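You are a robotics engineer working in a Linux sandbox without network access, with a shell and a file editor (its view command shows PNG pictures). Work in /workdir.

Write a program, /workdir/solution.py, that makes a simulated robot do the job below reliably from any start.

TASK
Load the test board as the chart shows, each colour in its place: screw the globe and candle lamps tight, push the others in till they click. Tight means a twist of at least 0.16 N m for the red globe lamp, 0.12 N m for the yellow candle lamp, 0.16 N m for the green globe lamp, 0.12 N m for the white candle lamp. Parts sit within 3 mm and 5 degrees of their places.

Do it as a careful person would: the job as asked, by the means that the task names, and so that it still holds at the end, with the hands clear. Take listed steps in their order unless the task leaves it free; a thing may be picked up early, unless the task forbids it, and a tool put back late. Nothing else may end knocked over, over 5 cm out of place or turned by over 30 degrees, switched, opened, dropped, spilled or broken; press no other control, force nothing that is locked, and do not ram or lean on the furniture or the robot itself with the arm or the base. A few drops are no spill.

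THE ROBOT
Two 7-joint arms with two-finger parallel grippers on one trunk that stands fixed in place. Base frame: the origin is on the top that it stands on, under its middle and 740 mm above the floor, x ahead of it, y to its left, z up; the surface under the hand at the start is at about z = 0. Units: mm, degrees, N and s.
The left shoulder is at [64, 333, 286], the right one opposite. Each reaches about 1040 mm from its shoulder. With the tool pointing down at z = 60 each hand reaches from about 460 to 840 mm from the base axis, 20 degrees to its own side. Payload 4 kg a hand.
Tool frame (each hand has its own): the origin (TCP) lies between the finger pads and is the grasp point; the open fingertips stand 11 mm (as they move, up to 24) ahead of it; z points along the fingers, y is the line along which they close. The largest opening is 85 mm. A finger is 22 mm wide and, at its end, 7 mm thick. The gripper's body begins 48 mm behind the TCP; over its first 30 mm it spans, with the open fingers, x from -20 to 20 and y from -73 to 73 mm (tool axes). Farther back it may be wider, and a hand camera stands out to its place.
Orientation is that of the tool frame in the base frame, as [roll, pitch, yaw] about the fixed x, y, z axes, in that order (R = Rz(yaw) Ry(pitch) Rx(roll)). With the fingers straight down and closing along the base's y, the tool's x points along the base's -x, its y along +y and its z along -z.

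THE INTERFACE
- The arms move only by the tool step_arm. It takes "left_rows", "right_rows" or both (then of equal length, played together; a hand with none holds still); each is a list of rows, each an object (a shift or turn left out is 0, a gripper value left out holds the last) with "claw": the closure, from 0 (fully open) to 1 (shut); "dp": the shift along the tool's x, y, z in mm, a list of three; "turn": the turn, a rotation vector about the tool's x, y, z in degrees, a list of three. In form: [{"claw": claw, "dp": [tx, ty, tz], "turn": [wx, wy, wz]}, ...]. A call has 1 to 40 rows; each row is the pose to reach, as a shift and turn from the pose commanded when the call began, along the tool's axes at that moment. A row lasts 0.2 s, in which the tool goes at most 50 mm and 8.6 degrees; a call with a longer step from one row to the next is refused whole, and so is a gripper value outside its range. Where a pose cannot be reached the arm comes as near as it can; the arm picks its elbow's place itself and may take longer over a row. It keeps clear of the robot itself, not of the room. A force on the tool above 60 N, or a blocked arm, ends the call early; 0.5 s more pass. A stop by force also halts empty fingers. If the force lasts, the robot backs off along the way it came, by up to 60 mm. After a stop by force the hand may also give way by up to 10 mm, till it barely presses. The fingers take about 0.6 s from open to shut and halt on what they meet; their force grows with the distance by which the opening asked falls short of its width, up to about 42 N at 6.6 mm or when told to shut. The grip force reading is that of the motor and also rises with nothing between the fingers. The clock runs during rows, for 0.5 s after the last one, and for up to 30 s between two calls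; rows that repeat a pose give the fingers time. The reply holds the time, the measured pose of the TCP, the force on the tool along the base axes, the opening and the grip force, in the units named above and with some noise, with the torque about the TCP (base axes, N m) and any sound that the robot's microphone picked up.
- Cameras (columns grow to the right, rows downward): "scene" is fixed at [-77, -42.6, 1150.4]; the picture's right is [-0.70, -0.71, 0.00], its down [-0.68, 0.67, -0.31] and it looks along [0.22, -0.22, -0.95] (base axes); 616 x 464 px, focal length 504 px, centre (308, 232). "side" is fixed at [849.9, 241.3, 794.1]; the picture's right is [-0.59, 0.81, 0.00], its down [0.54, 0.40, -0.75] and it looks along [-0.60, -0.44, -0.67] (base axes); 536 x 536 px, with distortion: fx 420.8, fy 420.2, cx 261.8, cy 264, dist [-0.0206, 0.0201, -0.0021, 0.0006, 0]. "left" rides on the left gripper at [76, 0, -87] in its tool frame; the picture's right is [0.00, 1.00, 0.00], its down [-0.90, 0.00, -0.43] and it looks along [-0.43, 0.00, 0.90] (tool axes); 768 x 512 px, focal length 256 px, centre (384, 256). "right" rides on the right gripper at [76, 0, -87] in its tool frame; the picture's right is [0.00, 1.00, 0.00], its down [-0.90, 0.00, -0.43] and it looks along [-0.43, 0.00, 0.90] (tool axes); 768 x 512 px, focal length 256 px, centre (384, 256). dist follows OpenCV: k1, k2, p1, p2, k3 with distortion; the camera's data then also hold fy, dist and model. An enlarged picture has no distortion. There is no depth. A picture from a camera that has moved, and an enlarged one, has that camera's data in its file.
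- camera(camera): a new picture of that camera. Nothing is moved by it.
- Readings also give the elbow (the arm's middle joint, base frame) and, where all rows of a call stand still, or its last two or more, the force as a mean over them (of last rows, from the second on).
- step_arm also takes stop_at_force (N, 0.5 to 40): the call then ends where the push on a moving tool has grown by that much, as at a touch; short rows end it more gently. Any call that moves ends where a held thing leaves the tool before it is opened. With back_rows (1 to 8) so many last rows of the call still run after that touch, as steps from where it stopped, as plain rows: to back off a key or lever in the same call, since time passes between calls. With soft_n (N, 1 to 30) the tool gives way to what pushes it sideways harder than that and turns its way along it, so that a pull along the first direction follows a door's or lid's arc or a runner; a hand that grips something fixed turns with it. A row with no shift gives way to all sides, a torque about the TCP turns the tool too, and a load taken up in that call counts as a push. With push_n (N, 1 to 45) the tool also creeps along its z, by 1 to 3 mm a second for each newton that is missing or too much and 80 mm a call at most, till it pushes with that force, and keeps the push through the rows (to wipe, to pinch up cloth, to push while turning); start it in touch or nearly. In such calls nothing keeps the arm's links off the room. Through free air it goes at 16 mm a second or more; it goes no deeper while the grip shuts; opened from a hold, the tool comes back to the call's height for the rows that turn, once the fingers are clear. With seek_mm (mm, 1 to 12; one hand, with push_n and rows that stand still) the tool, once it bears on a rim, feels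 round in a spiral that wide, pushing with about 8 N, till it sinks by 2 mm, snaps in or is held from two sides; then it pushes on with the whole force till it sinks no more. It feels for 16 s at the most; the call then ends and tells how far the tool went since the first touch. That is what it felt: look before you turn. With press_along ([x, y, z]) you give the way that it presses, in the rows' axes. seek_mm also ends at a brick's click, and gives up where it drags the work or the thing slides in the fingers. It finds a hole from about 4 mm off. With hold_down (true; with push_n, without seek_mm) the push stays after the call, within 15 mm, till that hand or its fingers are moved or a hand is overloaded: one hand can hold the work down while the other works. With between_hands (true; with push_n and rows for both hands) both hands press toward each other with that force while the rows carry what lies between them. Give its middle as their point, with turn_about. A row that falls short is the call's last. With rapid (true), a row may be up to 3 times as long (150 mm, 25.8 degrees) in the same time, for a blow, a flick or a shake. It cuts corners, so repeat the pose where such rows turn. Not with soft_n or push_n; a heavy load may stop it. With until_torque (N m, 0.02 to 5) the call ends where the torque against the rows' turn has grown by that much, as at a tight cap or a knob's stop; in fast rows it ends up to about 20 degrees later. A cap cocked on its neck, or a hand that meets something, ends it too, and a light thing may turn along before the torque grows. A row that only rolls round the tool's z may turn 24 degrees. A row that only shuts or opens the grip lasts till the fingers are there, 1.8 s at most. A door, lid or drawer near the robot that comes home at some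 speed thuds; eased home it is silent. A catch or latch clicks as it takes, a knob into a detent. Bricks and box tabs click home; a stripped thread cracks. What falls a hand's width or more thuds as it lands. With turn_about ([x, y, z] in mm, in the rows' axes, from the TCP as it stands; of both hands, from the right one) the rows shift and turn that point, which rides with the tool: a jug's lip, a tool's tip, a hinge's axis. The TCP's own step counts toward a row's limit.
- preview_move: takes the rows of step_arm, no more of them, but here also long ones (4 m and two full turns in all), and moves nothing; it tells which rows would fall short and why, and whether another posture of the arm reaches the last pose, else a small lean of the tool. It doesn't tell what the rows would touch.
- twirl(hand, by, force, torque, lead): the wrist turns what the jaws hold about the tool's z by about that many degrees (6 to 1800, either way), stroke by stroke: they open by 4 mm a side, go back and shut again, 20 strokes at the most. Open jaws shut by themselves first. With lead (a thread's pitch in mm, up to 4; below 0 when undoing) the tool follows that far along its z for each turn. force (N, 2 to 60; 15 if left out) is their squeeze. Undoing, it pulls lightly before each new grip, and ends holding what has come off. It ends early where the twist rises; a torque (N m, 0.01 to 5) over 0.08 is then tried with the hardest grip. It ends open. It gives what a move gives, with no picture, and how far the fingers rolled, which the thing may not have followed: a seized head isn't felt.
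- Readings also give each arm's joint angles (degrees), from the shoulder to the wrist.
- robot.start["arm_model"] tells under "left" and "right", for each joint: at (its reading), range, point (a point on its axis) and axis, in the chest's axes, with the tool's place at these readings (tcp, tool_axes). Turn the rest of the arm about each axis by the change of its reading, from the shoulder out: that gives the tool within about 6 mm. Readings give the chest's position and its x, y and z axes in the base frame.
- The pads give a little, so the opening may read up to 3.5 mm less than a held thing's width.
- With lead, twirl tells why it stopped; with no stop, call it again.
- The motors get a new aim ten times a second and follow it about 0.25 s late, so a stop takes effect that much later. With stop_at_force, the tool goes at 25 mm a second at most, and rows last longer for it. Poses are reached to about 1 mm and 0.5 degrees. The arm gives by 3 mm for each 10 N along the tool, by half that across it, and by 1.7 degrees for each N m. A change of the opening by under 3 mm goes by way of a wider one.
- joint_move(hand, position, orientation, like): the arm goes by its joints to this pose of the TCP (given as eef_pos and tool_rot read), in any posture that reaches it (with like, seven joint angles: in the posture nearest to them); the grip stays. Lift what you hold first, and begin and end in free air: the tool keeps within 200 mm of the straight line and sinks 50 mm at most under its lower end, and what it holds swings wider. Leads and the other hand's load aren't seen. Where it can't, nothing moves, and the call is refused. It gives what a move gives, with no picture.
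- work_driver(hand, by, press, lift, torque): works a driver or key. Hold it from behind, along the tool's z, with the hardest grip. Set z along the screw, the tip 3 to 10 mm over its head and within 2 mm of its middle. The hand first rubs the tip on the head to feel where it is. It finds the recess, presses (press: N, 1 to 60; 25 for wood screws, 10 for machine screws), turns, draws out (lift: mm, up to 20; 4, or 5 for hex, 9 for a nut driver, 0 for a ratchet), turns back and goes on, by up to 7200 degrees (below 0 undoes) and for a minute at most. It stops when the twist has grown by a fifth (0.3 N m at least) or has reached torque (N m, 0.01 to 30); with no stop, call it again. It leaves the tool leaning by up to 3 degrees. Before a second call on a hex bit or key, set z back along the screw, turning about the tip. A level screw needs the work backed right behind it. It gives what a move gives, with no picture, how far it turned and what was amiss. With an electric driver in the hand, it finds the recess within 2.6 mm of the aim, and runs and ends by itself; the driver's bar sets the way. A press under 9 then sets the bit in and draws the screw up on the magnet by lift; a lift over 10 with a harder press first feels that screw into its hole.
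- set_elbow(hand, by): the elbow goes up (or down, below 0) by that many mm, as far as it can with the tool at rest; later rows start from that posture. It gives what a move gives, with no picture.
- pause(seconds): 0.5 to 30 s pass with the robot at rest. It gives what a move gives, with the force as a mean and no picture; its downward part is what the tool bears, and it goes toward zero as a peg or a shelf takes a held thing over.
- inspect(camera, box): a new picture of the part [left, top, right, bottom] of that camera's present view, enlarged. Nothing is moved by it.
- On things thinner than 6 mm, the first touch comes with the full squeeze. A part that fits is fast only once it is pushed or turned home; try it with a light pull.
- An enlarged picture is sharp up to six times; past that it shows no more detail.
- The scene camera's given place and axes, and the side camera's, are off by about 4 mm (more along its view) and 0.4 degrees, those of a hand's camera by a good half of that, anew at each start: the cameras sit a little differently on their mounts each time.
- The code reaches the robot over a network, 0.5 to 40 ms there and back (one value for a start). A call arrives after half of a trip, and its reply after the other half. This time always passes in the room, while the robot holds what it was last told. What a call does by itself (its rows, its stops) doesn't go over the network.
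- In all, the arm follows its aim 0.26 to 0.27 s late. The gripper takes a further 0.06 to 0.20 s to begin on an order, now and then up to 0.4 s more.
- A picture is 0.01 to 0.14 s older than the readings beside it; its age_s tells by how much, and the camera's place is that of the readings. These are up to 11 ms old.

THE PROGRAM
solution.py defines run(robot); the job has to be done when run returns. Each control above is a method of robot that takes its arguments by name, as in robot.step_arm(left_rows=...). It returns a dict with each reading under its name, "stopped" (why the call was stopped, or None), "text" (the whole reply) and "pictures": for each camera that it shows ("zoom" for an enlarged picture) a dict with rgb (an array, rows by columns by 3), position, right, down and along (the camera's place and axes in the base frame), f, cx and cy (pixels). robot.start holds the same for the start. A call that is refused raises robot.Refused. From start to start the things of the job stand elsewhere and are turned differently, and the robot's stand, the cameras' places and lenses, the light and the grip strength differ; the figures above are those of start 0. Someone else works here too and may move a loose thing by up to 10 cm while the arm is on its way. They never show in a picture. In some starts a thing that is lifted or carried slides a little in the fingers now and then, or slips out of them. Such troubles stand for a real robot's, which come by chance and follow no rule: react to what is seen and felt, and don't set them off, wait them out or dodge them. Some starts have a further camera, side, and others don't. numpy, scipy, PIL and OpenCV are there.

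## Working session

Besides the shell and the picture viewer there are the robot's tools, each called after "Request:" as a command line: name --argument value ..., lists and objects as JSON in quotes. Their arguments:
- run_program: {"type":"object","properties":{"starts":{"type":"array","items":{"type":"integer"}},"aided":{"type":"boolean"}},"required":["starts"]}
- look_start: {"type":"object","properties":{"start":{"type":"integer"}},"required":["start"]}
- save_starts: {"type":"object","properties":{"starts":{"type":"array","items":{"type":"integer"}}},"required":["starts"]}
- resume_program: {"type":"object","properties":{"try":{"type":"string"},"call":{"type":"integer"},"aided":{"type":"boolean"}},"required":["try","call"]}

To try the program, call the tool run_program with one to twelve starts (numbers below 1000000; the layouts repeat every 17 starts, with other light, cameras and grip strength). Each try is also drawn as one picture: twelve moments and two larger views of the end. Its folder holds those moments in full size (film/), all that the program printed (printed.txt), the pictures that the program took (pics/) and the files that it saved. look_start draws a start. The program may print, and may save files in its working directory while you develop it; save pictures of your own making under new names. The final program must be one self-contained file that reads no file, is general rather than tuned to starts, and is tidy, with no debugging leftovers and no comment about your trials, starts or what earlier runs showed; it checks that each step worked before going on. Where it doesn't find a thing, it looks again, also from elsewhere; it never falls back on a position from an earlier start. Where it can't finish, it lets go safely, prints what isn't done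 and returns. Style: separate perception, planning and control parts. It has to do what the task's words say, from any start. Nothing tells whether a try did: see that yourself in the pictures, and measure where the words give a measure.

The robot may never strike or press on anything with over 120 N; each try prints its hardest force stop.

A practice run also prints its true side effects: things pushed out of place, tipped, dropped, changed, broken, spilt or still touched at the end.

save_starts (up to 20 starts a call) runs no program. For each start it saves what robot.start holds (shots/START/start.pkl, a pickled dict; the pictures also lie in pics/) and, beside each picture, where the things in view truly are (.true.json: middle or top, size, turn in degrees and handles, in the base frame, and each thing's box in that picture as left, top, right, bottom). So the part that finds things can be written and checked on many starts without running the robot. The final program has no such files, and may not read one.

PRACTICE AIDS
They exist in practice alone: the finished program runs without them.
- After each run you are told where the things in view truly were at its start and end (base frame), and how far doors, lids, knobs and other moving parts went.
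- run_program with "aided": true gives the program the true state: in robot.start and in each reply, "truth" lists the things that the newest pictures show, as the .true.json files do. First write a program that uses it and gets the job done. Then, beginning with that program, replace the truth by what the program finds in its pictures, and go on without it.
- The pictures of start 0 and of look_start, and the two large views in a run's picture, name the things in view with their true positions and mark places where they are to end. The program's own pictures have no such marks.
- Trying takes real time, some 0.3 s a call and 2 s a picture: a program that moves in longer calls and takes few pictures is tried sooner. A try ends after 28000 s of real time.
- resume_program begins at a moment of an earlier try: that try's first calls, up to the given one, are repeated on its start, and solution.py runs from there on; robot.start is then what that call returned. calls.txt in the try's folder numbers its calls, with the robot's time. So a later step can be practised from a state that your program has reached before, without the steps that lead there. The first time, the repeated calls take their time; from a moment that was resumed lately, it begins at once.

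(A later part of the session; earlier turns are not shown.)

```bash
cd /workdir; cat src/70*.py src/74*.py src/78*.py dev/tail_log.py
```

```text
# ======================================================================================
# The job
# ======================================================================================

class Cell:
    """The robot with what it knows of its bench."""

    def __init__(self, robot):
        readings = dict(robot.start)
        self.hands = {side: Hand(robot, side, readings) for side in SIDES}
        self.models = {side: hand.model for side, hand in self.hands.items()}
        self.eyes = Eyes(robot, self.hands)
        self.world = World([model.column for model in self.models.values()])
        self.active = None      # the side of the hand at work

    def other(self, hand):
        return self.hands[SIDES[hand.side == SIDES[0]]]

    def router(self, hand, without=(), socket=None):
        return Router(self.world, hand.model, self.other(hand).solids, without, socket)

    def engage(self, side, points):
        """Takes the other arm out of the way of the hand that is to work at some points, and returns that hand."""
        hand, self.active = self.hands[side], side
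        idle = self.other(hand)
        busy = np.vstack([points, (np.asarray(points) + hand.model.foot) / 2])
        idle.travel(plan_retreat(self.router(idle), idle.state, busy))
        hand.lift_elbow()
        return hand

    def nearest_hand(self, points):
        return self.engage(likely_side(self.models, points, self.active), points)


class Scout:
    """Moves the cameras about to find the things on the bench and to measure them."""

    def __init__(self, cell):
        self.cell, self.world, self.eyes = cell, cell.world, cell.eyes
        self.visited = []

    def survey(self):
        """Finds the board, reads the chart and finds the lamps."""
        for hand in self.cell.hands.values():
            hand.move_to(raised(hand.tool, SURVEY_HEIGHT - hand.tool[2, 3]), ROW_SHIFT)
        views = [self.eyes.wide(camera) for camera in self.eyes.optics]
        self.eyes.balance(views)
        find_fixtures(self.world, views)
        for _ in range(3):
            views += self.overview(self.bench_cells())
            self.eyes.balance(views)
            find_fixtures(self.world, views)
            if self.world.board is not None and self.world.chart is not None:
                break
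        else:
            raise Setback("the board and its chart were not found")
        calibrate(self.world, views + self.board_views())
        find_carriers(self.world, views)
        self.read_chart(views)
        for lamp in sorted(self.world.lamps, key=lambda lamp: (lamp.colour not in HUES, lamp.colour)):
            merit, T = LampSearch(self.world, lamp, views).find()
            lamp.pose = T if merit > DOUBTFUL else None

    def bench_cells(self):
        middle, half = (0, 700) if self.world.board is None else (self.world.board[1, 3], 480)
        return grid(spaced(90, 510, 60), middle + spaced(-half, half, 60), [30])

    def overview(self, cells, close=False):
        """Views that show each of some cells about three times."""
        views, need = [], np.full(len(cells), 3.0)
        distances = {side: norm(cells - model.foot) for side, model in self.cell.models.items()}
        for side in sorted(SIDES, key=lambda side: distances[side].mean()):
            own = distances[side] < np.minimum(*distances.values()) + 150
            if not own.any() or need[own].mean() < 0.5:
                continue
            hand = self.cell.engage(side, cells[own].mean(0, keepdims=True))
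            for _ in range(5):
                path = plan_overview(self.cell.router(hand), hand.state, cells[own], need[own], self.visited)
                if not path:
                    break
                hand.travel(path)
                hand.lift_elbow()
                self.visited.append(hand.tool)
                views.append(self.eyes.zoom(side, cells, 40) if close else self.eyes.wide(side))
                need = np.maximum(need - well_seen(views[-1], cells), 0)
        return views

    def look(self, hand, points, slant, earlier=(), without=()):
        """Brings a hand's camera to where it sees some points well; returns whether there is such a place."""
        router = self.cell.router(hand)
        blockers = Obstacles(self.world.solids(without) + self.world.columns + self.cell.other(hand).solids)
        path = plan_look(router, hand.state, points, slant, earlier, blockers)
        hand.travel(path)
        return bool(path)

    def board_views(self):
        """Close views of the sockets from above by both hands, each with its camera turned three ways."""
        tops = place(self.world.board, [(x, y, kind.socket_top + 6) for kind, x, y in SOCKETS])
        views = []
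        for side in sorted(SIDES, key=lambda side: side != self.cell.active):
            hand, own = self.cell.engage(side, tops), []
            near = tops[np.argsort(norm(tops - hand.model.foot))[:5]]
            for _ in range(3):
                if self.look(hand, near, 15, own):
                    own.append(self.eyes.zoom(side, near, 30))
            views += own
        return views

    def read_chart(self, views):
        cells = place(self.world.chart @ SHEET, [(x, y, 5) for x, y in CHART_CELLS])
        looks = []
        while not read_chart(self.world, looks or views):
            hand = self.cell.nearest_hand([self.world.board[:3, 3]])
            if len(looks) > 3 or not self.look(hand, cells, 55, looks):
                raise Setback("the chart could not be read")
            looks.append(self.eyes.zoom(hand.side, cells, 30))

    def find_again(self, lamp):
        """Looks for a lamp near its last place, then farther around, then all over the bench."""
        for reach in (130.0, 300.0, None) if lamp.last_seen is not None else (None,):
            centre = reach and lamp.last_seen * (1, 1, 0)
            cells = centre + grid(*[np.linspace(-reach, reach, 5)] * 2, [30]) if reach else self.bench_cells()
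            views = self.overview(cells, close=True)
            merit, T = LampSearch(self.world, lamp, views).find(centre, reach) if views else (0, None)
            if merit > LIKELY:
                lamp.pose = T
                return
        raise Setback(f"the {lamp} was not found")

    def check_around(self, view):
        """Looks again for the loose lamps that a view doesn't show in their places."""
        for lamp in self.world.lamps:
            if lamp.pose is not None and not lamp.done and (presence(self.world, lamp, view) or 0) < -0.3:
                lamp.lose()
                raise Setback(f"the {lamp} is no longer where it was")

    def examine(self, hand, lamp):
        """Measures a lamp from close by; returns the views."""
        views, has_plug = [], lamp.kind in (SPOT, CAPSULE)
        for slant in (55, 55) if has_plug or not stands(lamp.pose) else (35,):
            if self.look(hand, lamp.points, slant, views, [lamp]):
                self.check_around(self.eyes.wide(hand.side))
                views.append(self.eyes.zoom(hand.side, lamp.points))
        self.measure(lamp, views, has_plug)
        return views

    def measure(self, lamp, views, find_plug=False):
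        """Refines a lamp's pose, if the newest of its views still shows it in its place."""
        if views and (presence(self.world, lamp, views[-1]) or 0) < -0.3:
            lamp.lose()
            raise Setback(f"the {lamp} is no longer where it was")
        quality, T = measure_lamp(self.world, lamp, views, find_plug)
        if quality < 0.25:
            lamp.lose()
            raise Setback(f"the {lamp} could not be measured")
        lamp.pose = T


@dataclass(eq=False)
class Load:
    """A lamp in a hand."""
    hand: Hand
    lamp: Lamp
    hold: Hold
    held: np.ndarray        # the lamp's pose in the tool's frame
    origin: np.ndarray      # where it was picked up

    @property
    def pose(self):
        return self.hand.tool @ self.held

    def tool_for(self, T):
        return T @ inverse(self.held)


class Loader:
    """Puts lamps into their sockets."""

    def __init__(self, cell, scout):
        self.cell, self.scout, self.world, self.eyes = cell, scout, cell.world, cell.eyes
        self.load = None

    def install(self, lamp):
        """Does what is left to do for a lamp. A setback may leave it anywhere on the way."""
        if not lamp.threaded:
            self.bring(lamp)
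        if lamp.threaded:
            self.screw_home(lamp)

    def bring(self, lamp):
        """Takes a lamp to its socket, or to a place from which it can be taken there."""
        seat = self.world.seat(lamp)
        ends = [lamp.pose[:3, 3], seat[:3, 3]]
        hand = self.cell.nearest_hand(ends)
        views = self.scout.examine(hand, lamp)
        routers = {side: Router(self.world, model, [], [lamp], lamp.socket) for side, model in self.cell.models.items()}
        planner = TransferPlanner(lamp.kind, lamp.pose, routers, {side: h.state for side, h in self.cell.hands.items()})
        targets = socket_targets(self.world, lamp)
        transfer = planner.best(targets, [hand.side], limit=4.0) or planner.best(targets)
        if not transfer:
            raise Setback(f"no way was found to move the {lamp}")
        self.pick(self.cell.engage(transfer.side, ends), lamp, transfer.grip, views)
        self.carry(transfer.target, lamp.socket)
        if lamp.kind.lead:
            self.start_thread(transfer.target)
        else:
            self.plug_in(transfer.target)

    def go(self, hand, router, goal, load=None, opening=None):
        route = router.route(hand.state, goal, load)
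        if not route:
            raise Setback("no clear way was found")
        hand.travel(route[0], opening)

    def pick(self, hand, lamp, grip, views):
        """Comes down on a lamp, measuring it again on the way, closes the jaws on it and lifts it."""
        self.go(hand, self.cell.router(hand), above_lamp(lamp.kind, lamp.pose, grip), opening=grip.opening)
        views.append(self.eyes.zoom(hand.side, lamp.points))
        self.scout.measure(lamp, views)
        hand.settle(above_lamp(lamp.kind, lamp.pose, grip), within=1.5, tries=1)
        if hand.feel_to(lamp.pose @ grip.tool):
            raise Setback(f"the hand met something on its way to the {lamp}")
        views.append(self.eyes.zoom(hand.side, lamp.points))
        self.scout.measure(lamp, views)
        hand.settle(lamp.pose @ grip.tool, within=0.8, tries=2)
        held = inverse(hand.tool) @ lamp.pose
        hand.set_opening(0)
        self.load = Load(hand, lamp, grip.hold, held_between_pads(held, grip), lamp.pose)
        self.check_grip()
        if hand.feel_to(way_out(hand.tool, LIFT), force=12):
            self.check_grip()
            raise Setback(f"the {lamp} did not come free")
        self.look_at_load()

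    def check_grip(self):
        if not self.load.hand.holds(self.load.hold.width):
            raise Setback(f"the {self.load.lamp} is not in the fingers as it should be")

    def look_at_load(self):
        """Measures how the lamp sits in the fingers."""
        load = self.load
        self.check_grip()
        view = self.eyes.zoom(load.hand.side, place(load.pose, load.lamp.kind.corners))
        quality, held = measure_held(self.world, load.lamp, view, load.held)
        if quality > 0.2:
            load.held = held

    def carry(self, target, socket=None):
        load = self.load
        router = self.cell.router(load.hand, [load.lamp], socket)
        self.go(load.hand, router, raised(load.tool_for(target), HOVER), place(load.held, load.lamp.kind.skin))

    def enter(self, target):
        """Lowers the held lamp toward a pose in its socket until it touches; returns how far above that pose it stops."""
        load = self.load
        self.look_at_load()
        goal = load.tool_for(target)
        above = raised(goal, load.lamp.kind.socket_top - target[2, 3] + 5)
        load.hand.move_to(above)
        load.hand.settle(above)
        load.hand.feel_to(raised(goal, -6), step=2.5)
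        self.check_grip()
        return load.pose[2, 3] - target[2, 3]

    def plug_in(self, target):
        """Pushes the held lamp in until it clicks. If it stays on the rim, it feels for the opening, turned a little."""
        hand, lamp = self.load.hand, self.load.lamp
        for yaw in (0, 0, 8, -8, 16, -16):
            hand.sounds = ""
            if self.enter(target @ turn(UP * yaw)) > 3.5 and "snap" not in hand.sounds:
                hand.press_down(PRESS_FORCE, seek_mm=3)
            else:
                hand.press_down(PRESS_FORCE)
            if "snap" in hand.sounds:
                self.let_go(target)
                self.confirm(hand, lamp)
                return
            hand.move_to(raised(self.load.tool_for(target), HOVER))
        raise Setback(f"the {lamp} did not click in")

    def start_thread(self, target):
        """Sets the held lamp into its socket and turns it so that its thread takes."""
        hand, lamp = self.load.hand, self.load.lamp
        if self.enter(target) > 5:
            hand.press_down(8, seek_mm=4)
        if self.load.pose[2, 3] - target[2, 3] > 5:
            hand.move_to(raised(self.load.tool_for(target), HOVER))
            raise Setback(f"the {lamp} did not go into its socket")
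        path = plan_catch(self.cell.router(hand, [lamp], lamp.socket), hand.state, target, lamp.kind.lead)
        if path:
            hand.play(hand.rows(path), until_torque=0.15)
        lamp.threaded = True
        self.let_go(raised(target, -lamp.kind.lead * len(path) / 60), rise=False)

    def screw_home(self, lamp):
        """Turns a lamp whose thread has taken, stroke by stroke, until it is tight."""
        hand, kind = self.cell.hands[self.cell.active], lamp.kind
        width, router = kind.holds[0].width, self.cell.router(hand, [lamp], lamp.socket)
        if angle_between(hand.tool[:3, 2], -UP) > 8 or norm(hand.tool[:3, 3] - place(lamp.pose, kind.heart)) > 30:
            hand = self.reach_round(lamp)
        snug = False
        for _ in range(9):
            hand.settle(screwing_pose(hand.model, lamp, hand.model.roll(hand.tool)), within=1.5, tries=1)
            back = roll_room(router, hand.state, -1)
            hand.roll_by(-back)
            hand.settle(screwing_pose(hand.model, lamp, hand.model.roll(hand.tool)), within=0.8, tries=2)
            hand.set_opening(0)
            if not hand.holds(width):
                lamp.lose()
                raise Setback(f"the {lamp} is not in its socket")
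            start = hand.model.roll(hand.tool)
            end, twist = start + roll_room(router, hand.state, 1), 0.0
            while twist < 2 * kind.tight and (left := end - hand.model.roll(hand.tool)) > 4:
                if snug:
                    twist = hand.twist_further(3.5)
                    snug = twist > 0.07
                else:
                    snug = hand.roll_by(left, kind.lead, until_torque=0.1) is not None
            sunk = kind.lead * (hand.model.roll(hand.tool) - start) / 360
            lamp.pose = raised(lamp.pose, -min(sunk, lamp.pose[2, 3] - SEAT_HEIGHT))
            hand.set_opening(width + RELEASE_GAP)
            if twist >= 2 * kind.tight:
                lamp.pose = self.world.seat(lamp)
                self.rise(hand)
                self.confirm(hand, lamp)
                return
        lamp.lose()
        raise Setback(f"the {lamp} did not get tight")

    def reach_round(self, lamp):
        """Puts the open jaws of a hand round a lamp in its socket, from straight above."""
        self.rise(self.cell.hands[self.cell.active])
        hand = self.cell.nearest_hand([lamp.pose[:3, 3]])
        goal = screwing_pose(hand.model, lamp, -90)
        self.go(hand, self.cell.router(hand), raised(goal, 70), opening=lamp.kind.holds[0].width + 22)
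        if not is_home(self.world, lamp, self.eyes.zoom(hand.side, lamp.points)):
            lamp.lose()
            raise Setback(f"the {lamp} does not stand upright in its socket")
        if hand.feel_to(goal):
            raise Setback(f"the hand met something on its way to the {lamp}")
        return hand

    def let_go(self, T, rise=True):
        """Opens the jaws on the held lamp, which is now in a pose."""
        load, self.load = self.load, None
        load.lamp.pose = T
        load.hand.set_opening(load.hold.width + RELEASE_GAP)
        if rise:
            self.rise(load.hand)

    def rise(self, hand):
        """Takes the fingers straight up until they are above all lamps, or as far as the arm can go."""
        hand.travel(plan_rise(hand.model, hand.state))

    def confirm(self, hand, lamp):
        lamp.done = is_home(self.world, lamp, self.eyes.zoom(hand.side, lamp.points))
        if not lamp.done:
            lamp.lose()
            raise Setback(f"the {lamp} is not home in its socket")

    def set_down(self, target):
        """Lowers the held lamp onto the bench and lets go of it."""
        self.carry(target)
        self.look_at_load()
        goal = self.load.tool_for(target)
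        self.load.hand.move_to(raised(goal, 8))
        self.load.hand.feel_to(raised(goal, -4), force=2.5, step=1.5)
        self.let_go(target)

    def free_hands(self):
        """After a setback: puts down what is held, and takes the hands up."""
        load = self.load
        if load and load.hand.opening > 3:
            try:
                self.set_down(load.origin)
            except Setback:
                load.hand.feel_to(raised(load.hand.tool, -150))
        if self.load:
            self.load = None
            load.lamp.lose(load.hand.tool[:3, 3])
            load.hand.set_opening(load.hold.width + RELEASE_GAP)
        for hand in self.cell.hands.values():
            self.rise(hand)


MOST_TRIES = 6


def next_lamp(cell):
    """The lamp to work on: threads before plugs, and first those that lie, while the board has most room."""
    def rank(lamp):
        if lamp.pose is None:
            return lamp.tries > 2, -1
        side = likely_side(cell.models, [lamp.pose[:3, 3], cell.world.seat(lamp)[:3, 3]], cell.active)
        return lamp.tries > 2, not lamp.kind.lead, not lamp.threaded, stands(lamp.pose), side != cell.active

    return min((lamp for lamp in cell.world.lamps if not lamp.done and lamp.tries < MOST_TRIES), key=rank, default=None)


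def load_board(cell):
    scout = Scout(cell)
    loader = Loader(cell, scout)
    scout.survey()
    while lamp := next_lamp(cell):
        try:
            if lamp.pose is None:
                scout.find_again(lamp)
            else:
                loader.install(lamp)
        except Setback as setback:
            print(f"{lamp}: {setback}")
            lamp.tries += 1
            loader.free_hands()


def run(robot):
    cell = Cell(robot)
    try:
        load_board(cell)
    except Setback as setback:
        print(f"Stopped: {setback}.")
    left = [str(lamp) for lamp in cell.world.lamps if not lamp.done]
    print("Not done: " + ", ".join(left) + "." if left else "All lamps are in their sockets.")


# ---- development logging (not part of the final program) ----
import pickle, time, traceback
np.set_printoptions(precision=1, suppress=True, linewidth=200)
_out = open('dev.txt', 'w', buffering=1); _print = print; _S = dict(n=0, t=0, truth={}, tag='', log=[], cell=None)
def dev(*a): _out.write(f"[{_S['n']} {_S['t']:.0f}s] " + ' '.join(str(x) for x in a) + '\n')
def print(*a): dev('PRINT', *a); _print(*a)
class _Proxy:
    def __init__(s, r): s.r = r; s.start = r.start; s.Refused = r.Refused; s.last = dict(r.start); s.truth(r.start)
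    def truth(s, o):
        for t in o.get('truth', []):
            if t['name'].endswith('lamp'): _S['truth'][t['name'].split()[0]] = dict(t, n=_S['n'])
    def __getattr__(s, name):
        def f(**k):
            try: o = getattr(s.r, name)(**k)
            except s.r.Refused as e: dev('REFUSED', name, e); raise
            _S['n'] += 1; _S['t'] = o.get('t', _S['t']); s.last.update(o); s.truth(o)
            odd = {a: str(b)[:200] for a, b in o.items() if not a.startswith(('left_', 'right_', 'chest', 'truth', 'pictures', 'text', 'stopped')) and a not in ('t', 'taken') and 'allow a turn' not in a and 'times; it has' not in a}
            opts = {a: (np.round(b, 2) if not isinstance(b, str) else b) for a, b in k.items() if not a.endswith('rows')}
            side = 'left' if 'left_rows' in k else 'right' if 'right_rows' in k else None
            if side and (opts or odd or o['stopped'] or 'claw' in k[side + '_rows'][0]):
                dev('   ', side[0], len(k[side + '_rows']), opts, 'p', o[side + '_eef_pos'], 'w', o[side + '_width'], 'F', o[side + '_contact_force'], 'Tz', o[side + '_torque'][2], (o['stopped'] or '')[11:80], {a[:24]: b for a, b in odd.items()} or '')
            elif odd: dev('   ', name, odd)
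            if o.get('pictures') and name in ('camera', 'inspect'):
                key, p = list(o['pictures'].items())[0]; c = _S['cell']
                _S['log'].append(dict(n=_S['n'], key=key, cam=k['camera'], box=k.get('box'), tag=_S['tag'], pic={a: b for a, b in p.items() if a != 'rgb'},
                    state={a: b for a, b in s.last.items() if a not in ('pictures', 'arm_model', 'text')}, lamps={l.colour: l.pose for l in c.world.lamps},
                    held=_S.get('loader') and _S['loader'].load and (_S['loader'].load.lamp.colour, _S['loader'].load.held, _S['loader'].load.hold.width)))
            return o
        return f
def _err(lamp, T):
    t = _S['truth'].get(lamp.colour)
    if T is None: return 'None'
    s = f"tip {T[:3, 3]} tilt {angle_between(T[:3, 2], UP):.1f} yaw {heading(T[:3, 0]):.1f}"
    if t:
        c = lamp.kind.corners; s += f" ERR({_S['n'] - t['n']}) {place(T, (c.min(0) + c.max(0)) / 2) - t['centre']} tilt {t.get('tilt')} dyaw {wrap(heading(T[:3, 0]) - t['yaw'], 180):.1f}"
    return s
def _wrap(owner, name, after=None, tag=False):
    g = owner if isinstance(owner, dict) else None; f = g[name] if g else getattr(owner, name)
    def w(*a, **k):
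        old = _S['tag']; t = time.process_time()
        if tag: _S['tag'] = name + ''.join(':' + x.colour for x in a if isinstance(x, Lamp)); dev('>>', _S['tag'])
        try: r = f(*a, **k)
        finally: _S['tag'] = old
        if after and (m := after(r, *a, **k)): dev('  ', name, m, f'cpu {time.process_time() - t:.1f}')
        return r
    g.__setitem__(name, w) if g else setattr(owner, name, w)
_G = globals()
for _c, _names in ((Scout, 'survey overview board_views read_chart find_again examine'), (Loader, 'pick carry plug_in start_thread screw_home reach_round confirm set_down free_hands')):
    for _n in _names.split(): _wrap(_c, _n, tag=True)
_wrap(Cell, '__init__', lambda r, s, robot: _S.update(cell=s)); _wrap(Loader, '__init__', lambda r, s, *a: _S.update(loader=s))
_wrap(_G, 'calibrate', lambda r, w, v: f"{w.board[:2, 3]} {heading(w.board[:3, 0]):.2f} " + ' '.join(f'{k}{o.correction[:3, 3]}{turn_vector(o.correction)}' for k, o in _S['cell'].eyes.optics.items()))
_wrap(LampSearch, 'find', lambda r, s, *a: f"{s.lamp.colour} {r[0]:.2f} {_err(s.lamp, r[1])}")
_wrap(_G, 'measure_lamp', lambda r, w, l, v, *a, **k: f"{l.colour} {len(v)} q {r[0]:.2f} {_err(l, r[1])}")
_wrap(_G, 'measure_held', lambda r, w, l, v, h, *a, **k: f"{l.colour} q {r[0]:.2f} d {r[1][:3, 3] - h[:3, 3]} {turn_vector(r[1] @ inverse(h))} {_err(l, v.tool @ r[1])}")
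_wrap(_G, 'is_home', lambda r, w, l, v, *a, **k: f"{l.colour} {r} {_err(l, l.pose)}")
_wrap(_G, 'presence', lambda r, w, l, v: r is not None and r < 0.3 and f"{l.colour} {r:.2f} {_err(l, l.pose)}")
_wrap(TransferPlanner, 'best', lambda r, *a, **k: r and f"{r.side} lean {r.grip.lean:.0f} w {r.grip.hold.width} open {r.grip.opening} at {r.grip.tool[:3, 3]} cost {r.cost:.1f}" or 'None')
_wrap(Hand, 'twist_further', lambda r, *a: f'{r:.2f}')
_wrap(Loader, 'enter', lambda r, *a, **k: f'{r:.1f}')
_run = run
def run(robot):
    try: _run(_Proxy(robot))
    except Exception: dev(traceback.format_exc()); _print(traceback.format_exc()[-600:])
    finally:
        w = _S['cell'].world; dev('END cpu', round(time.process_time()))
        pickle.dump(dict(log=_S['log'], start={k: v for k, v in robot.start.items() if k != 'pictures'}, world=(w.board, w.chart, w.crate, w.carriers), sockets={l.colour: l.socket for l in w.lamps},
                         optics={k: vars(o) for k, o in _S['cell'].eyes.optics.items()}), open('job.pkl', 'wb'))
```

```bash
cd /workdir; cat dev/g1.py dev/g4.py dev/data.py dev/job.py dev/two.sh dev/cl.sh dev/ed.py dev/build.sh
```

```text
from data import *
from sol import *
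import sol
np.set_printoptions(precision=0,suppress=True,linewidth=200)
def layout(n):
    st=pickle.load(open(f'/workdir/shots/{n}/start.pkl','rb')); T={}
    for j in glob.glob(f'/workdir/shots/{n}/**/*.true.json',recursive=True):
        d=json.load(open(j)); d=d if isinstance(d,list) else d.get('things',d)
        for t in d: T[t['name'].split()[0] if t['name'].endswith('lamp') else t['name']+(str(t['centre'][1]) if 'carrier' in t['name'] else '')]=t
    if glob.glob(f'/workdir/runs/009_start{n}/log.pkl'): T.update(truth(load(f'009_start{n}')))
    M={s:ArmModel(st,s) for s in SIDES}; w=World([M[s].column for s in SIDES])
    fp=lambda t:flat_pose(*t['centre'][:2],t['yaw']+90)
    for k,t in T.items():
        if 'crate' in k: w.crate=fp(t)
        if 'chart' in k: w.chart=fp(t)
        if 'carrier' in k: w.carriers.append(fp(t))
    w.board=flat_pose(286.9,w.crate[1,3]+460 if w.crate is not None else round(np.mean([c[1,3] for c in w.carriers])/50)*50)
    sock=dict(zip('black pink blue purple orange teal red yellow green white'.split(),range(10)))
    for l in w.lamps:
        l.socket=sock[l.colour]; t=T.get(l.colour)
        if t and not t.get('tilt'): l.pose=flat_pose(*t['centre'][:2],t['yaw'],t['foot_top_z'][0])
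    for l in w.lamps:
        if l.pose is None and l.colour in T:
            fn=f'/workdir/runs/009_start{n}/lying.pkl'
            if not glob.glob(fn):
                import p6; D,_,V,w2=p6.setup(f'009_start{n}')
                for a,b in zip(w2.lamps,w.lamps): a.pose=b.pose
                P=LampSearch(w2,w2.lamps[w.lamps.index(l)],V).find(np.array(T[l.colour]['centre']),50)[1]; pickle.dump(P,open(fn,'wb'))
            l.pose=pickle.load(open(fn,'rb'))
    return st,M,w
def home(st,M,w,s): return plan_parking(w,M[s])
def routers(M,w,l,H): return {s:Router(w,M[s],M[o].solids(H[o].joints),[l],l.socket) for s,o in (SIDES,SIDES[::-1])}
def try_plan(st,M,w,l,H):
    P=TransferPlanner(l.kind,l.pose,routers(M,w,l,H),H)
    return P.best(socket_targets(w,l)),1
if __name__=='__main__':
  for n in sys.argv[1:]:
    st,M,w=layout(n); H={s:home(st,M,w,s) for s in SIDES}; o=f'{n} by{w.board[1,3]:.0f}'; t=time.time()
    for l in sorted(w.lamps,key=lambda l:(not l.kind.lead,l.pose is None or l.pose[2,2]>.97)):
        if l.pose is None: o+=f' {l.colour[:3]}?'; continue
        tr,k=try_plan(st,M,w,l,H); ly='*' if l.pose[2,2]<.97 else ''
        o+=f' {l.colour[:3]}{ly}:'+(f'{tr.side[0]}{angle_between(tr.grip.tool[:3,2],-UP):.0f}c{tr.cost:.1f}'+(f'#{k}' if k>1 else '') if tr else f'FAIL{k}{l.pose[:3,3]}')
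        l.pose=w.seat(l)
    print(o,'%.0fs'%(time.time()-t),flush=True)
from g1 import *
n,c=sys.argv[1].split(':'); st,M,w=layout(n); H={s:home(st,M,w,s) for s in SIDES}; l=[l for l in w.lamps if l.colour==c][0]
for k in w.lamps:
    if len(sys.argv)>2 and k.kind.lead and k is not l: k.pose=w.seat(k)
R=routers(M,w,l,H); P=TransferPlanner(l.kind,l.pose,R,H); tg=socket_targets(w,l)
def why(r,state,goal,load=None):
    start=state.tool; low,high=sorted((start[2,3],goal[2,3])); out=[]
    for z in [z for rise in (0,50,120,230) if (z:=min(high,SURVEY_HEIGHT)+rise)<450]:
        a,b=raised(start,z-start[2,3]),raised(goal,z-goal[2,3]); o=f'z{z:.0f}:'
        if r.clearance([a,b],state.opening,load)<5: out.append(o+'ends'); continue
        for turns,pivot in itertools.product(r.turn_choices(a,b),(None,r.model.foot)):
            cr=sweep(a,b,turns,pivot); path=sweep(start,a)+cr+sweep(b,goal)
            o+='S' if r.model.strain(np.array(cr)).max()>1.3 else 'C' if r.clearance(sweep(a,b,turns,pivot,20,12),state.opening,load)<5 else 'J' if r.model.follow(state.joints,path) is None else 'L' if r.follow(state.joints,path) is None else '+'
        out.append(o)
    return ' '.join(out)
seen=set();k=0
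for cost,s,g,t in sorted(P.reachable(tg,SIDES,True)):
    G=P.grips[g]
    if (s,g) in seen or P.grip_penalty(s,G)==np.inf or P.target_penalty(s,tg[t]@G.tool,G.hold.width)==np.inf: continue
    seen.add((s,g)); T=l.pose@G.tool; li=P.approach(s,G); k+=1
    print(s,f'{cost:.1f} lean {G.lean:.0f} dir {heading(-T[:3,2]):.0f} roll {M[s].roll(T):.0f} st {M[s].strain(T):.2f}','come',why(R[s].with_solids(P.own.solids),dataclasses.replace(H[s],opening=G.opening),above_lamp(l.kind,l.pose,G)),'| carry',li and why(R[s],li,raised(tg[t]@G.tool,HOVER),place(inverse(G.tool),l.kind.skin)))
    if k>14: break
import sys; sys.path.insert(0,'/workdir/dev')
import pickle,glob,json,re,time
import numpy as np, cv2
from vw import sheet
def load(run):
    return pickle.load(open(f'/workdir/runs/{run}/log.pkl','rb'))
def runs(n): return sorted([p.split('/')[-2] for p in glob.glob(f'/workdir/runs/{n}_start*/log.pkl')],key=lambda s:int(s.split('start')[1]))
def truth(D):
    T={}
    for l in D['log']:
        for t in l['state'].get('truth',[]):
            k=t['name'].split()[0] if t['name'].endswith('lamp') else t['name']+(str(t['centre'][1]) if 'carrier' in t['name'] else '')
            T[k]=t
    return T
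def proj(p,X):
    d=np.atleast_2d(X)-p['position']; z=d@p['along']
    return np.c_[p['cx']+p['f']*(d@p['right'])/z,p['cy']+p['f']*(d@p['down'])/z],z
from scipy.spatial.transform import Rotation as Rot
def tool_of(st,s):
    import sol
    return sol.pose(st[s+'_eef_pos'],Rot.from_euler('xyz',st[s+'_tool_rot'],degrees=True).as_matrix())
def views_of(D,filt=lambda l:True):
    import sol
    op={c:sol.Optics(sol.HAND_CAMERA if c!='scene' else sol.camera_pose([l for l in D['log'] if l['cam']=='scene'][0]['pic'])) for c in('left','right','scene')}; models={s:sol.ArmModel(D['start'],s) for s in sol.SIDES}
    for c in op: op[c].balance([l['pic']['rgb'] for l in D['log'] if l['cam']==c and l['box'] is None][:3])
    V=[]
    for l in D['log']:
        if not filt(l): continue
        st=l['state']; c=l['cam']; arms=[]
        for s in sol.SIDES:
            so=models[s].solids(np.array(st[s+'_joint angles'])); arms+=so if s!=c else so[:2]
        v=sol.View(l['pic'],op[c],arms,*((tool_of(st,c),st[c+'_width']) if c!='scene' else ()))
        v.tag=l['tag']; v.cam=c; V.append(v)
    return V
PAL=np.array([(60,40,60),(128,128,128),(255,255,255),(0,0,0),(255,0,0),(255,140,0),(255,255,0),(0,255,0),(0,90,60),(0,230,255),(0,0,255),(150,0,220),(255,150,200),(90,70,20)],np.uint8)
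def draw_lamp(im,view,lamp,T,col=(255,255,0)):
    import sol
    for pc in lamp.kind.pieces:
        h=cv2.convexHull((view.project(sol.place(T,pc.corners))*16).astype(np.int32)); cv2.polylines(im,[h],True,col,1,cv2.LINE_AA,4)
def lamp_err(lamp,T,t):
    import sol
    c=lamp.kind.corners; mid=sol.place(T,(c.min(0)+c.max(0))/2)
    return mid-t['centre'], sol.angle_between(T[:3,2],sol.UP), t.get('tilt',0)
from data import *
from sol import *
import sol, os
np.set_printoptions(precision=1,suppress=True,linewidth=200)
class J:
    def __init__(s,run):
        s.dir=f'/workdir/runs/{run}'; s.D=D=pickle.load(open(s.dir+'/job.pkl','rb')); s.log=D['log']; s.by={l['n']:l for l in s.log}
        s.M={k:ArmModel(D['start'],k) for k in SIDES}; s.w=w=World([s.M[k].column for k in SIDES]); w.board,w.chart,w.crate,w.carriers=D['world']
        s.op={k:Optics(**{'mount':HAND_CAMERA if k!='scene' else camera_pose([l for l in s.log if l['cam']=='scene'][0]['pic']),**v}) for k,v in D['optics'].items()}; s.L={l.colour:l for l in w.lamps}
        for l,f in zip(s.log,[f for f in sorted(glob.glob(s.dir+'/pics/*.png'),key=lambda f:int(os.path.basename(f).split('_')[0])) if '/000_' not in f]): l['file']=f
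        for l in w.lamps: l.socket=D['sockets'][l.colour]
    def rgb(s,l): return cv2.imread(l['file'])[:,:,::-1].copy()
    def view(s,n):
        l=s.by[n]; st=l['state']; c=l['cam']; arms=[]
        for k in SIDES:
            so=s.M[k].solids(np.array(st[k+'_joint angles'])); arms+=so if k!=c else so[:2]
        v=View(dict(l['pic'],rgb=s.rgb(l)),s.op[c],arms,*((tool_of(st,c),min(st[c+'_width'],85)) if c!='scene' else ())); v.n=n; v.cam=c; v.l=l
        if c!='scene': v.reading=tool_of(st,c)
        return v
    def at(s,n):
        for l in s.w.lamps: l.pose=s.by[n]['lamps'][l.colour]
    def truth(s,n,col):
        for t in s.by[n]['state'].get('truth',[]):
            if t['name'].startswith(col) and t['name'].endswith('lamp'): return t
    def true_pose(s,n,col):
        t=s.truth(n,col); k=s.L[col].kind
        return t and flat_pose(*t['centre'][:2],t['yaw'],t['foot_top_z'][0])
def crop_on(v,lamp,T,draw=True,size=384,edges=None,pad=8):
    px=v.project(place(T,lamp.kind.corners)); c=(px.min(0)+px.max(0))/2; k=size/(np.ptp(px,axis=0).max()+2*pad/v.pixel_size(T[:3,3]))
    M=np.array([[k,0,size/2-k*c[0]],[0,k,size/2-k*c[1]]]); a=cv2.warpAffine(v.rgb,M,(size,size),flags=cv2.INTER_CUBIC)
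    if draw:
        for pc in lamp.kind.pieces:
            h=cv2.convexHull((((v.project(place(T,pc.corners))-c)*k+size/2)*16).astype(np.int32)); cv2.polylines(a,[h],True,(255,0,255),1,cv2.LINE_AA,4)
    if edges:
        for p,w in zip(edges.found,edges.strength):
            q=((p-c)*k+size/2).round().astype(int); cv2.circle(a,tuple(map(int,q)),1,(255,255,0) if w>.3 else (255,0,0),-1)
    return a
#!/bin/bash
cd /workdir; dev/build.sh >/dev/null; cd dev; export OMP_NUM_THREADS=1 OPENBLAS_NUM_THREADS=1
s=$1; shift; a=(); b=(); i=0; for x in "$@"; do if ((i%2)); then b+=($x); else a+=($x); fi; i=$((i+1)); done
python $s "${a[@]}" > ../v/o1.txt 2>&1 & python $s "${b[@]}" > ../v/o2.txt 2>&1; wait; cat ../v/o1.txt ../v/o2.txt
#!/bin/bash
# compact log
sed -E -e "s/,? ?\"(left|right) joints allow a turn about the tool's z of\": '[^']*'//" -e "s/the force on the tool changed.*got/FORCE/; s/the force on the tool changed[^{]*/FORCE /; s/the torque grew[^{]*/TORQUE /; s/ cpu [0-9.]+$//; s/stopped in row/row/; s/ \((left|right) hand\)//; s/np.float64//g; s/  +/ /g" "$1" | grep -v "camera {'taken\|times; it has" | grep -Ev "^\[[0-9]+ [0-9]+s\] [lr] [0-9]+ \{\} p .* \{\}$"
def sub(p,*pairs):
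    p='/workdir/'+p; s=open(p).read()
    for a,b in pairs:
        assert s.count(a)==1,(p,a,s.count(a)); s=s.replace(a,b)
    open(p,'w').write(s)
def between(p,a,b,new):
    "replace from a (inclusive) up to b (exclusive; None = end)"
    p='/workdir/'+p; s=open(p).read(); assert s.count(a)==1,(p,a,s.count(a)); i=s.index(a); k=len(s) if b is None else s.index(b,i+1)
    open(p,'w').write(s[:i]+new+s[k:])
#!/bin/bash
# usage: dev/build.sh [dev tail files]
cd /workdir; cat src/*.py "$@" > solution.py; cat src/*.py > dev/sol.py; python -c "import ast;ast.parse(open('/workdir/solution.py').read())"; wc -l solution.py
```

```bash
cd /workdir; dev/cl.sh runs/010_start0/dev.txt | cut -c1-210 | head -150; ls shots; cat shots/4/*.true.json | head -c 1500
```

```text
[0 0s] >> survey
[5 2s] >> overview
[17 23s] >> board_views
[31 53s] calibrate [ 286.9 -249.3] 0.08 left[-0. -1.4 2. ][-0.1 0.3 0.1] right[1.2 0.2 1.7][ 0.1 -0.3 -0.3] scene[ 0.7 0.5 -1.7][-0. 0.3 -0.2]
[31 53s] >> read_chart
[31 53s] find blue 0.81 tip [ 403.7 -423.4 0.5] tilt 0.0 yaw 92.3 ERR(0) [-0.3 0.6 -0. ] tilt 0 dyaw -39.7
[31 53s] find green 0.68 tip [397.7 203.4 2.2] tilt 3.9 yaw 111.3 ERR(0) [-0.7 -0.7 2.1] tilt 0 dyaw 58.3
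[31 53s] find orange 0.96 tip [152. 66.3 0.1] tilt 0.0 yaw -71.8 ERR(0) [-0. -0.7 -0.4] tilt 0 dyaw 4.2
[31 53s] find pink 0.65 tip [212.9 152.9 2.7] tilt 0.0 yaw 66.5 ERR(0) [100.9 783.9 2.7] tilt 0 dyaw -35.5
[31 53s] find purple 0.02 tip [ 482. -637.8 57. ] tilt 144.5 yaw 119.0 ERR(0) [ 277.8 -806.2 4.4] tilt 0 dyaw 64.0
[31 53s] find red 0.84 tip [ 322. -503. 6.2] tilt 0.0 yaw 43.6 ERR(0) [-0. 2. 0.2] tilt 0 dyaw -24.4
[31 53s] find teal 0.33 tip [ 486.4 -651.9 -0.7] tilt 0.8 yaw -108.9 ERR(0) [ 0.6 0.4 -1.2] tilt 0 dyaw -0.9
[31 53s] find yellow 0.86 tip [144.4 -47.4 3.7] tilt 0.0 yaw 64.5 ERR(0) [-0.6 -0.4 3.7] tilt 0 dyaw -41.5
[31 53s] find black 0.61 tip [427.1 81.1 0.5] tilt 0.0 yaw 97.2 ERR(0) [ 0.1 1.1 -0. ] tilt 0 dyaw -0.8
[31 53s] find white 0.86 tip [ 416. -311.8 1.8] tilt 0.0 yaw 26.7 ERR(0) [-0. 1.2 1.8] tilt 0 dyaw 75.7
[31 53s] >> find_again:purple
[31 53s] >> overview
[33 88s] set_elbow {'right hand out of reach, approached as far as the arm can': 'row 1'}
[51 114s] find purple 0.00 None
[51 114s] PRINT purple capsule lamp: the purple capsule lamp was not found
[51 114s] >> free_hands
[51 114s] >> find_again:purple
[51 114s] >> overview
[56 127s] r 21 {} p [87.3, -321.8, 340.0] w 85.2 F [-0.1, 0.3, 0.2] Tz -0.03 {'right hand out of reach, approached as far as the arm can': "row 20 (row 20: the arm would meet the robot's body; short by 11.0 mm 
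[56 127s] PRINT purple capsule lamp: the arm fell short of a pose
[56 127s] >> free_hands
[56 127s] >> find_again:purple
[56 127s] >> overview
[57 128s] set_elbow {'right hand out of reach, approached as far as the arm can': 'row 1'}
[58 129s] r 7 {} p [90.7, -322.4, 339.8] w 85.2 F [0.6, -0.2, -1.1] Tz -0.02 {'right hand out of reach, approached as far as the arm can': "row 1 (row 1: the arm would meet the robot's body; short by 29.0 mm an
[58 129s] PRINT purple capsule lamp: the arm fell short of a pose
[58 129s] >> free_hands
[59 130s] set_elbow {'right hand out of reach, approached as far as the arm can': 'row 1'}
[59 130s] >> examine:red
[60 131s] r 13 {} p [90.6, -322.4, 339.8] w 85.2 F [0.4, 0.0, -0.9] Tz 0.03 {'right hand out of reach, approached as far as the arm can': "row 1 (row 1: the arm would meet the robot's body; short by 29.0 mm and
[60 131s] PRINT red globe lamp: the arm fell short of a pose
[60 131s] >> free_hands
[61 131s] set_elbow {'right hand out of reach, approached as far as the arm can': 'row 1'}
[61 131s] >> examine:red
[62 132s] r 13 {} p [90.6, -322.4, 339.8] w 85.2 F [0.0, -0.1, -0.9] Tz 0.0 {'right hand out of reach, approached as far as the arm can': "row 1 (row 1: the arm would meet the robot's body; short by 29.0 mm and
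[62 132s] PRINT red globe lamp: the arm fell short of a pose
[62 132s] >> free_hands
[63 133s] set_elbow {'right hand out of reach, approached as far as the arm can': 'row 1'}
[63 133s] >> examine:red
[64 134s] r 13 {} p [90.6, -322.4, 339.8] w 85.2 F [0.7, 0.0, -0.4] Tz 0.0 {'right hand out of reach, approached as far as the arm can': "row 1 (row 1: the arm would meet the robot's body; short by 29.0 mm and 
[64 134s] PRINT red globe lamp: the arm fell short of a pose
[64 134s] >> free_hands
[66 137s] set_elbow {'right hand out of reach, approached as far as the arm can': 'row 1'}
[66 137s] >> examine:green
[68 142s] presence pink 0.03 tip [212.9 152.9 2.7] tilt 0.0 yaw 66.5 ERR(0) [100.9 783.9 2.7] tilt 0 dyaw -35.5
[69 142s] measure_lamp green 1 q 0.21 tip [398.1 204.2 -1.7] tilt 3.9 yaw 89.9 ERR(0) [ 0.9 0.1 -1.8] tilt 0 dyaw 36.9
[69 142s] PRINT green globe lamp: the green globe lamp could not be measured
[69 142s] >> free_hands
[69 142s] >> find_again:green
[69 142s] >> overview
[71 147s] set_elbow {'left hand out of reach, approached as far as the arm can': 'row 1'}
[77 154s] find green 0.57 tip [397.4 206.6 -0.3] tilt 0.0 yaw -106.5 ERR(0) [-0.6 -0.4 -0.3] tilt 0 dyaw 20.5
[78 159s] >> examine:green
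[78 159s] measure_lamp green 0 q 0.00 tip [397.4 206.6 -0.3] tilt 0.0 yaw -106.5 ERR(0) [-0.6 -0.4 -0.3] tilt 0 dyaw 20.5
[78 159s] PRINT green globe lamp: the green globe lamp could not be measured
[78 159s] >> free_hands
[78 159s] >> find_again:green
[78 159s] >> overview
[87 175s] find green 0.51 tip [397. 207.3 -0.8] tilt 0.0 yaw -116.2 ERR(0) [-1. 0.3 -0.8] tilt 0 dyaw 10.8
[88 181s] >> examine:green
[91 184s] measure_lamp green 1 q 0.27 tip [397.9 209.1 -1.8] tilt 0.0 yaw -103.6 ERR(0) [-0.1 2.1 -1.8] tilt 0 dyaw 23.4
[91 184s] best right lean 0 w 48.5 open 70.5 at [ 0. 0. 70.7] cost 0.2
[92 186s] >> pick:green
[94 188s] measure_lamp green 2 q 0.25 tip [397.5 208.4 -0.9] tilt 0.0 yaw -84.8 ERR(0) [-0.5 1.4 -0.9] tilt 0 dyaw 42.2
[94 188s] PRINT green globe lamp: the green globe lamp could not be measured
[94 188s] >> free_hands
[95 189s] >> examine:yellow
[98 191s] measure_lamp yellow 1 q 0.63 tip [144. -44.7 3.8] tilt 0.0 yaw 47.8 ERR(0) [-1. 2.3 3.8] tilt 0 dyaw -58.2
[98 191s] best right lean 0 w 34.5 open 56.5 at [-0. -0. 60.3] cost 0.2
[98 191s] >> pick:yellow
[100 193s] measure_lamp yellow 2 q 0.62 tip [144.1 -45.9 2.1] tilt 0.0 yaw 42.7 ERR(0) [-0.9 1.1 2.1] tilt 0 dyaw -63.3
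[102 198s] r 18 {'stop_at_force': (4.0)} p [143.5, -47.2, 61.7] w 57.3 F [1.0, -0.2, -0.6] Tz 0.03 {}
[103 198s] measure_lamp yellow 3 q 0.50 tip [144. -46.1 1.6] tilt 0.0 yaw 35.1 ERR(0) [-1. 0.9 1.6] tilt 0 dyaw -70.9
[107 204s] r 6 {'stop_at_force': np.int64(12)} p [145.2, -47.1, 83.6] w 34.3 F [-0.4, -0.5, 0.1] Tz 0.02 {}
[108 204s] measure_held yellow q 0.72 d [-0.2 0.7 1. ] [-0.4 -0.3 -0.1] tip [144.5 -45.6 21.2] tilt 0.4 yaw 35.2 ERR(0) [-0.7 1.1 0.2] tilt 0 dyaw -70.8
[108 204s] >> carry
[109 206s] >> start_thread
[110 206s] measure_held yellow q 0.64 d [-1. -0. 0.1] [ 0.1 -0.6 -0.1] tip [ 325.9 -207.7 74.5] tilt 0.4 yaw 0.0 ERR(0) [0.6 0.5 0.4] tilt 0 dyaw -62.0
[112 209s] r 10 {'stop_at_force': (4.0)} p [325.5, -208.4, 99.4] w 34.3 F [0.6, -0.8, 0.1] Tz 0.08 row 9: FORCE {}
[112 209s] enter 1.7
[113 213s] r 15 {'until_torque': (0.15)} p [324.7, -208.3, 98.6] w 34.3 F [4.7, -2.8, -1.4] Tz 0.03 {}
[114 215s] >> screw_home:yellow
[119 225s] r 19 {'until_torque': (0.1)} p [324.3, -208.8, 94.0] w 34.5 F [-0.4, -4.8, 0.6] Tz -0.01 {}
[125 237s] r 17 {'until_torque': (0.1)} p [324.7, -208.4, 92.7] w 34.2 F [-0.7, -2.4, 2.3] Tz 0.03 {}
[129 248s] r 18 {'until_torque': (0.1)} p [324.6, -208.4, 90.6] w 34.4 F [-2.2, -5.5, 0.0] Tz 0.02 {}
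[133 260s] r 17 {'until_torque': (0.1)} p [325.2, -208.9, 88.6] w 34.4 F [0.5, -1.0, 0.6] Tz -0.14 row 15: TORQUE {}
[134 261s] twist_further 0.14
[135 262s] twist_further 0.21
[136 264s] twist_further 0.18
[137 265s] twist_further 0.19
[138 267s] twist_further 0.82
[140 269s] >> confirm:yellow
[141 269s] is_home yellow True tip [ 324.9 -207.3 28. ] tilt 0.0 yaw 90.1 ERR(0) [-0.1 0.7 -0. ] tilt 0 dyaw 28.1
[142 273s] set_elbow {'right hand out of reach, approached as far as the arm can': 'row 1'}
[142 273s] >> examine:white
[145 274s] measure_lamp white 1 q 0.48 tip [ 415.3 -312. 1.5] tilt 0.0 yaw 25.0 ERR(0) [-0.7 1. 1.5] tilt 0 dyaw 74.0
[145 274s] best right lean 0 w 34.5 open 56.5 at [-0. 0. 60.3] cost 0.2
[145 274s] >> pick:white
[148 282s] measure_lamp white 2 q 0.50 tip [ 416.3 -312.1 0.5] tilt 0.0 yaw 24.6 ERR(0) [0.3 0.9 0.5] tilt 0 dyaw 73.6
[149 286s] r 18 {'stop_at_force': (4.0)} p [416.1, -312.7, 60.7] w 57.0 F [0.0, -0.3, -0.1] Tz 0.01 {}
[150 286s] measure_lamp white 3 q 0.47 tip [ 416.4 -312. 1. ] tilt 0.0 yaw 24.3 ERR(0) [0.4 1. 1. ] tilt 0 dyaw 73.3
[153 291s] r 6 {'stop_at_force': np.int64(12)} p [416.5, -312.4, 82.7] w 33.5 F [-0.4, 0.3, 0.1] Tz 0.02 {}
[154 291s] measure_held white q 0.57 d [ 1.3 -0.6 -1. ] [ 1.1 0.6 -0. ] tip [ 415.8 -311.2 22.1] tilt 1.1 yaw 24.3 ERR(0) [-0.3 2. 2.1] tilt 1 dyaw 74.3
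[154 291s] >> carry
[155 294s] >> start_thread
[156 294s] measure_held white q 0.54 d [ 0.4 -0. -0.7] [ 0.1 -0.5 -0. ] tip [ 325. -373.7 76.8] tilt 0.2 yaw 15.1 ERR(0) [-0. 2.4 2.8] tilt 0 dyaw 74.1
[161 300s] r 10 {'stop_at_force': (4.0)} p [324.7, -376.9, 102.8] w 33.5 F [-0.1, 0.5, -0.5] Tz 0.0 row 7: FORCE {}
[161 300s] enter 7.5
[162 317s] r 4 {'push_n': np.int64(8), 'press_along': array([ 0., -0., 1.]), 'seek_mm': np.int64(4)} p [325.0, -375.8, 98.7] w 33.5 F [-12.0, 2.1, 10.8] Tz -0.03 {, 'the right tool went since the first touch': 
[163 320s] r 15 {'until_torque': (0.15)} p [325.3, -375.9, 98.1] w 33.5 F [-10.5, -0.2, 9.6] Tz 0.0 {}
[164 322s] >> screw_home:white
[169 331s] r 18 {'until_torque': (0.1)} p [324.2, -376.3, 94.0] w 33.7 F [-5.9, -5.6, 0.8] Tz 0.0 {}
[173 342s] r 17 {'until_torque': (0.1)} p [324.3, -376.3, 92.7] w 34.5 F [-5.2, -4.2, -0.6] Tz 0.01 {}
[178 355s] r 17 {'until_torque': (0.1)} p [324.6, -376.2, 90.0] w 34.4 F [-2.3, -3.7, 3.3] Tz 0.04 {}
[182 367s] r 17 {'until_torque': (0.1)} p [324.5, -376.5, 88.1] w 34.6 F [-0.1, -1.5, 0.1] Tz -0.12 row 17: TORQUE {}
[183 368s] twist_further 0.11
[184 369s] twist_further 0.16
[185 371s] twist_further 0.21
[186 372s] twist_further 0.20
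[187 373s] twist_further 0.83
[189 376s] >> confirm:white
[190 376s] is_home white True tip [ 325.1 -375.3 28. ] tilt 0.0 yaw 90.1 ERR(0) [ 0.1 0.7 -0. ] tilt 0 dyaw -30.9
[191 379s] set_elbow {'right hand out of reach, approached as far as the arm can': 'row 1'}
[191 379s] >> examine:blue
[197 387s] measure_lamp blue 2 q 0.29 tip [ 403.4 -423.7 -1.5] tilt 0.0 yaw 107.0 ERR(0) [-0.6 0.3 -2. ] tilt 0 dyaw -25.0
[197 387s] best right lean 12 w 48.3 open 70.3 at [ 0.4 -1.4 50.5] cost 0.5
[198 391s] set_elbow {'right hand out of reach, approached as far as the arm can': 'row 1'}
[198 391s] >> pick:blue
[201 397s] measure_lamp blue 3 q 0.34 tip [ 404. -423.1 -2.1] tilt 0.0 yaw 124.9 ERR(0) [-0. 0.9 -2.6] tilt 0 dyaw -7.1
[203 401s] r 9 {'stop_at_force': (4.0)} p [405.3, -422.1, 48.3] w 70.8 F [0.0, -0.9, -0.2] Tz 0.0 {}
[204 401s] measure_lamp blue 4 q 0.33 tip [ 404.1 -423.4 -1.9] tilt 0.0 yaw 118.2 ERR(0) [ 0.1 0.6 -2.4] tilt 0 dyaw -13.8
[207 406s] r 6 {'stop_at_force': np.int64(12)} p [405.5, -422.9, 69.4] w 49.4 F [-0.2, 0.1, -1.0] Tz 0.0 {}
[208 406s] measure_held blue q 0.55 d [-1.9 -0.3 1.7] [ 0.7 -0. -0.4] tip [ 402. -424.6 16.7] tilt 0.8 yaw 118.0 ERR(0) [-1.8 -0.8 -3.8] tilt 1 dyaw -14.0
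[208 406s] >> carry
[209 409s] >> plug_in
[210 409s] measure_held blue q 0.65 d [ 2. -0.1 -1.6] [0.2 1.3 0.1] tip [ 249.8 -218.4 67.4] tilt 1.3 yaw 90.2 ERR(0) [-0.7 0.4 -2.2] tilt 0 dyaw -13.8
[213 413s] r 11 {'stop_at_force': (4.0)} p [251.7, -218.7, 84.2] w 49.4 F [-0.7, -0.1, 1.3] Tz 0.0 row 9: FORCE {}
[213 413s] enter 5.5
[214 430s] r 4 {'push_n': (14.0), 'press_along': array([ 0.2, -0. , 1. ]), 'seek_mm': np.int64(3)} p [253.0, -218.6, 83.9] w 49.4 F [-7.2, 2.6, 9.4] Tz -0.04 {, 'the right tool went since the first touch': '[1.
[216 431s] measure_held blue q 0.68 d [ 0.2 0. -0.7] [-0.1 -0.1 0. ] tip [ 252.1 -218.9 66.2] tilt 0.5 yaw 90.1 ERR(0) [-0.2 1.1 -2.3] tilt 1 dyaw -13.9
[218 434s] r 11 {'stop_at_force': (4.0)} p [251.7, -218.6, 84.1] w 49.4 F [0.7, 0.2, 1.6] Tz -0.01 row 8: FORCE {}
[218 434s] enter 6.1
[219 452s] r 4 {'push_n': (14.0), 'press_along': array([ 0.2, -0. , 1. ]), 'seek_mm': np.int64(3)} p [253.5, -219.9, 83.5] w 49.4 F [-2.9, 2.1, 4.9] Tz -0.01 {, 'the right tool went since the first touch': '[1.
[221 452s] measure_held blue q 0.65 d [-2.7 0. 0.8] [ 0. -2.9 0. ] tip [ 247. -220.4 65.8] tilt 2.5 yaw 90.2 ERR(0) [-1. 0.9 -2.7] tilt 3 dyaw -12.8
[226 458s] r 11 {'stop_at_force': (4.0)} p [251.2, -219.0, 84.4] w 49.4 F [-1.5, -1.2, 0.7] Tz 0.02 row 8: FORCE {}
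0
1
10
1000
11
12
13
14
15
16
17
18
2
20
21
3
34
35
4
5
5003
6
7
77777
8
9cat: 'shots/4/*.true.json': No such file or directory
```

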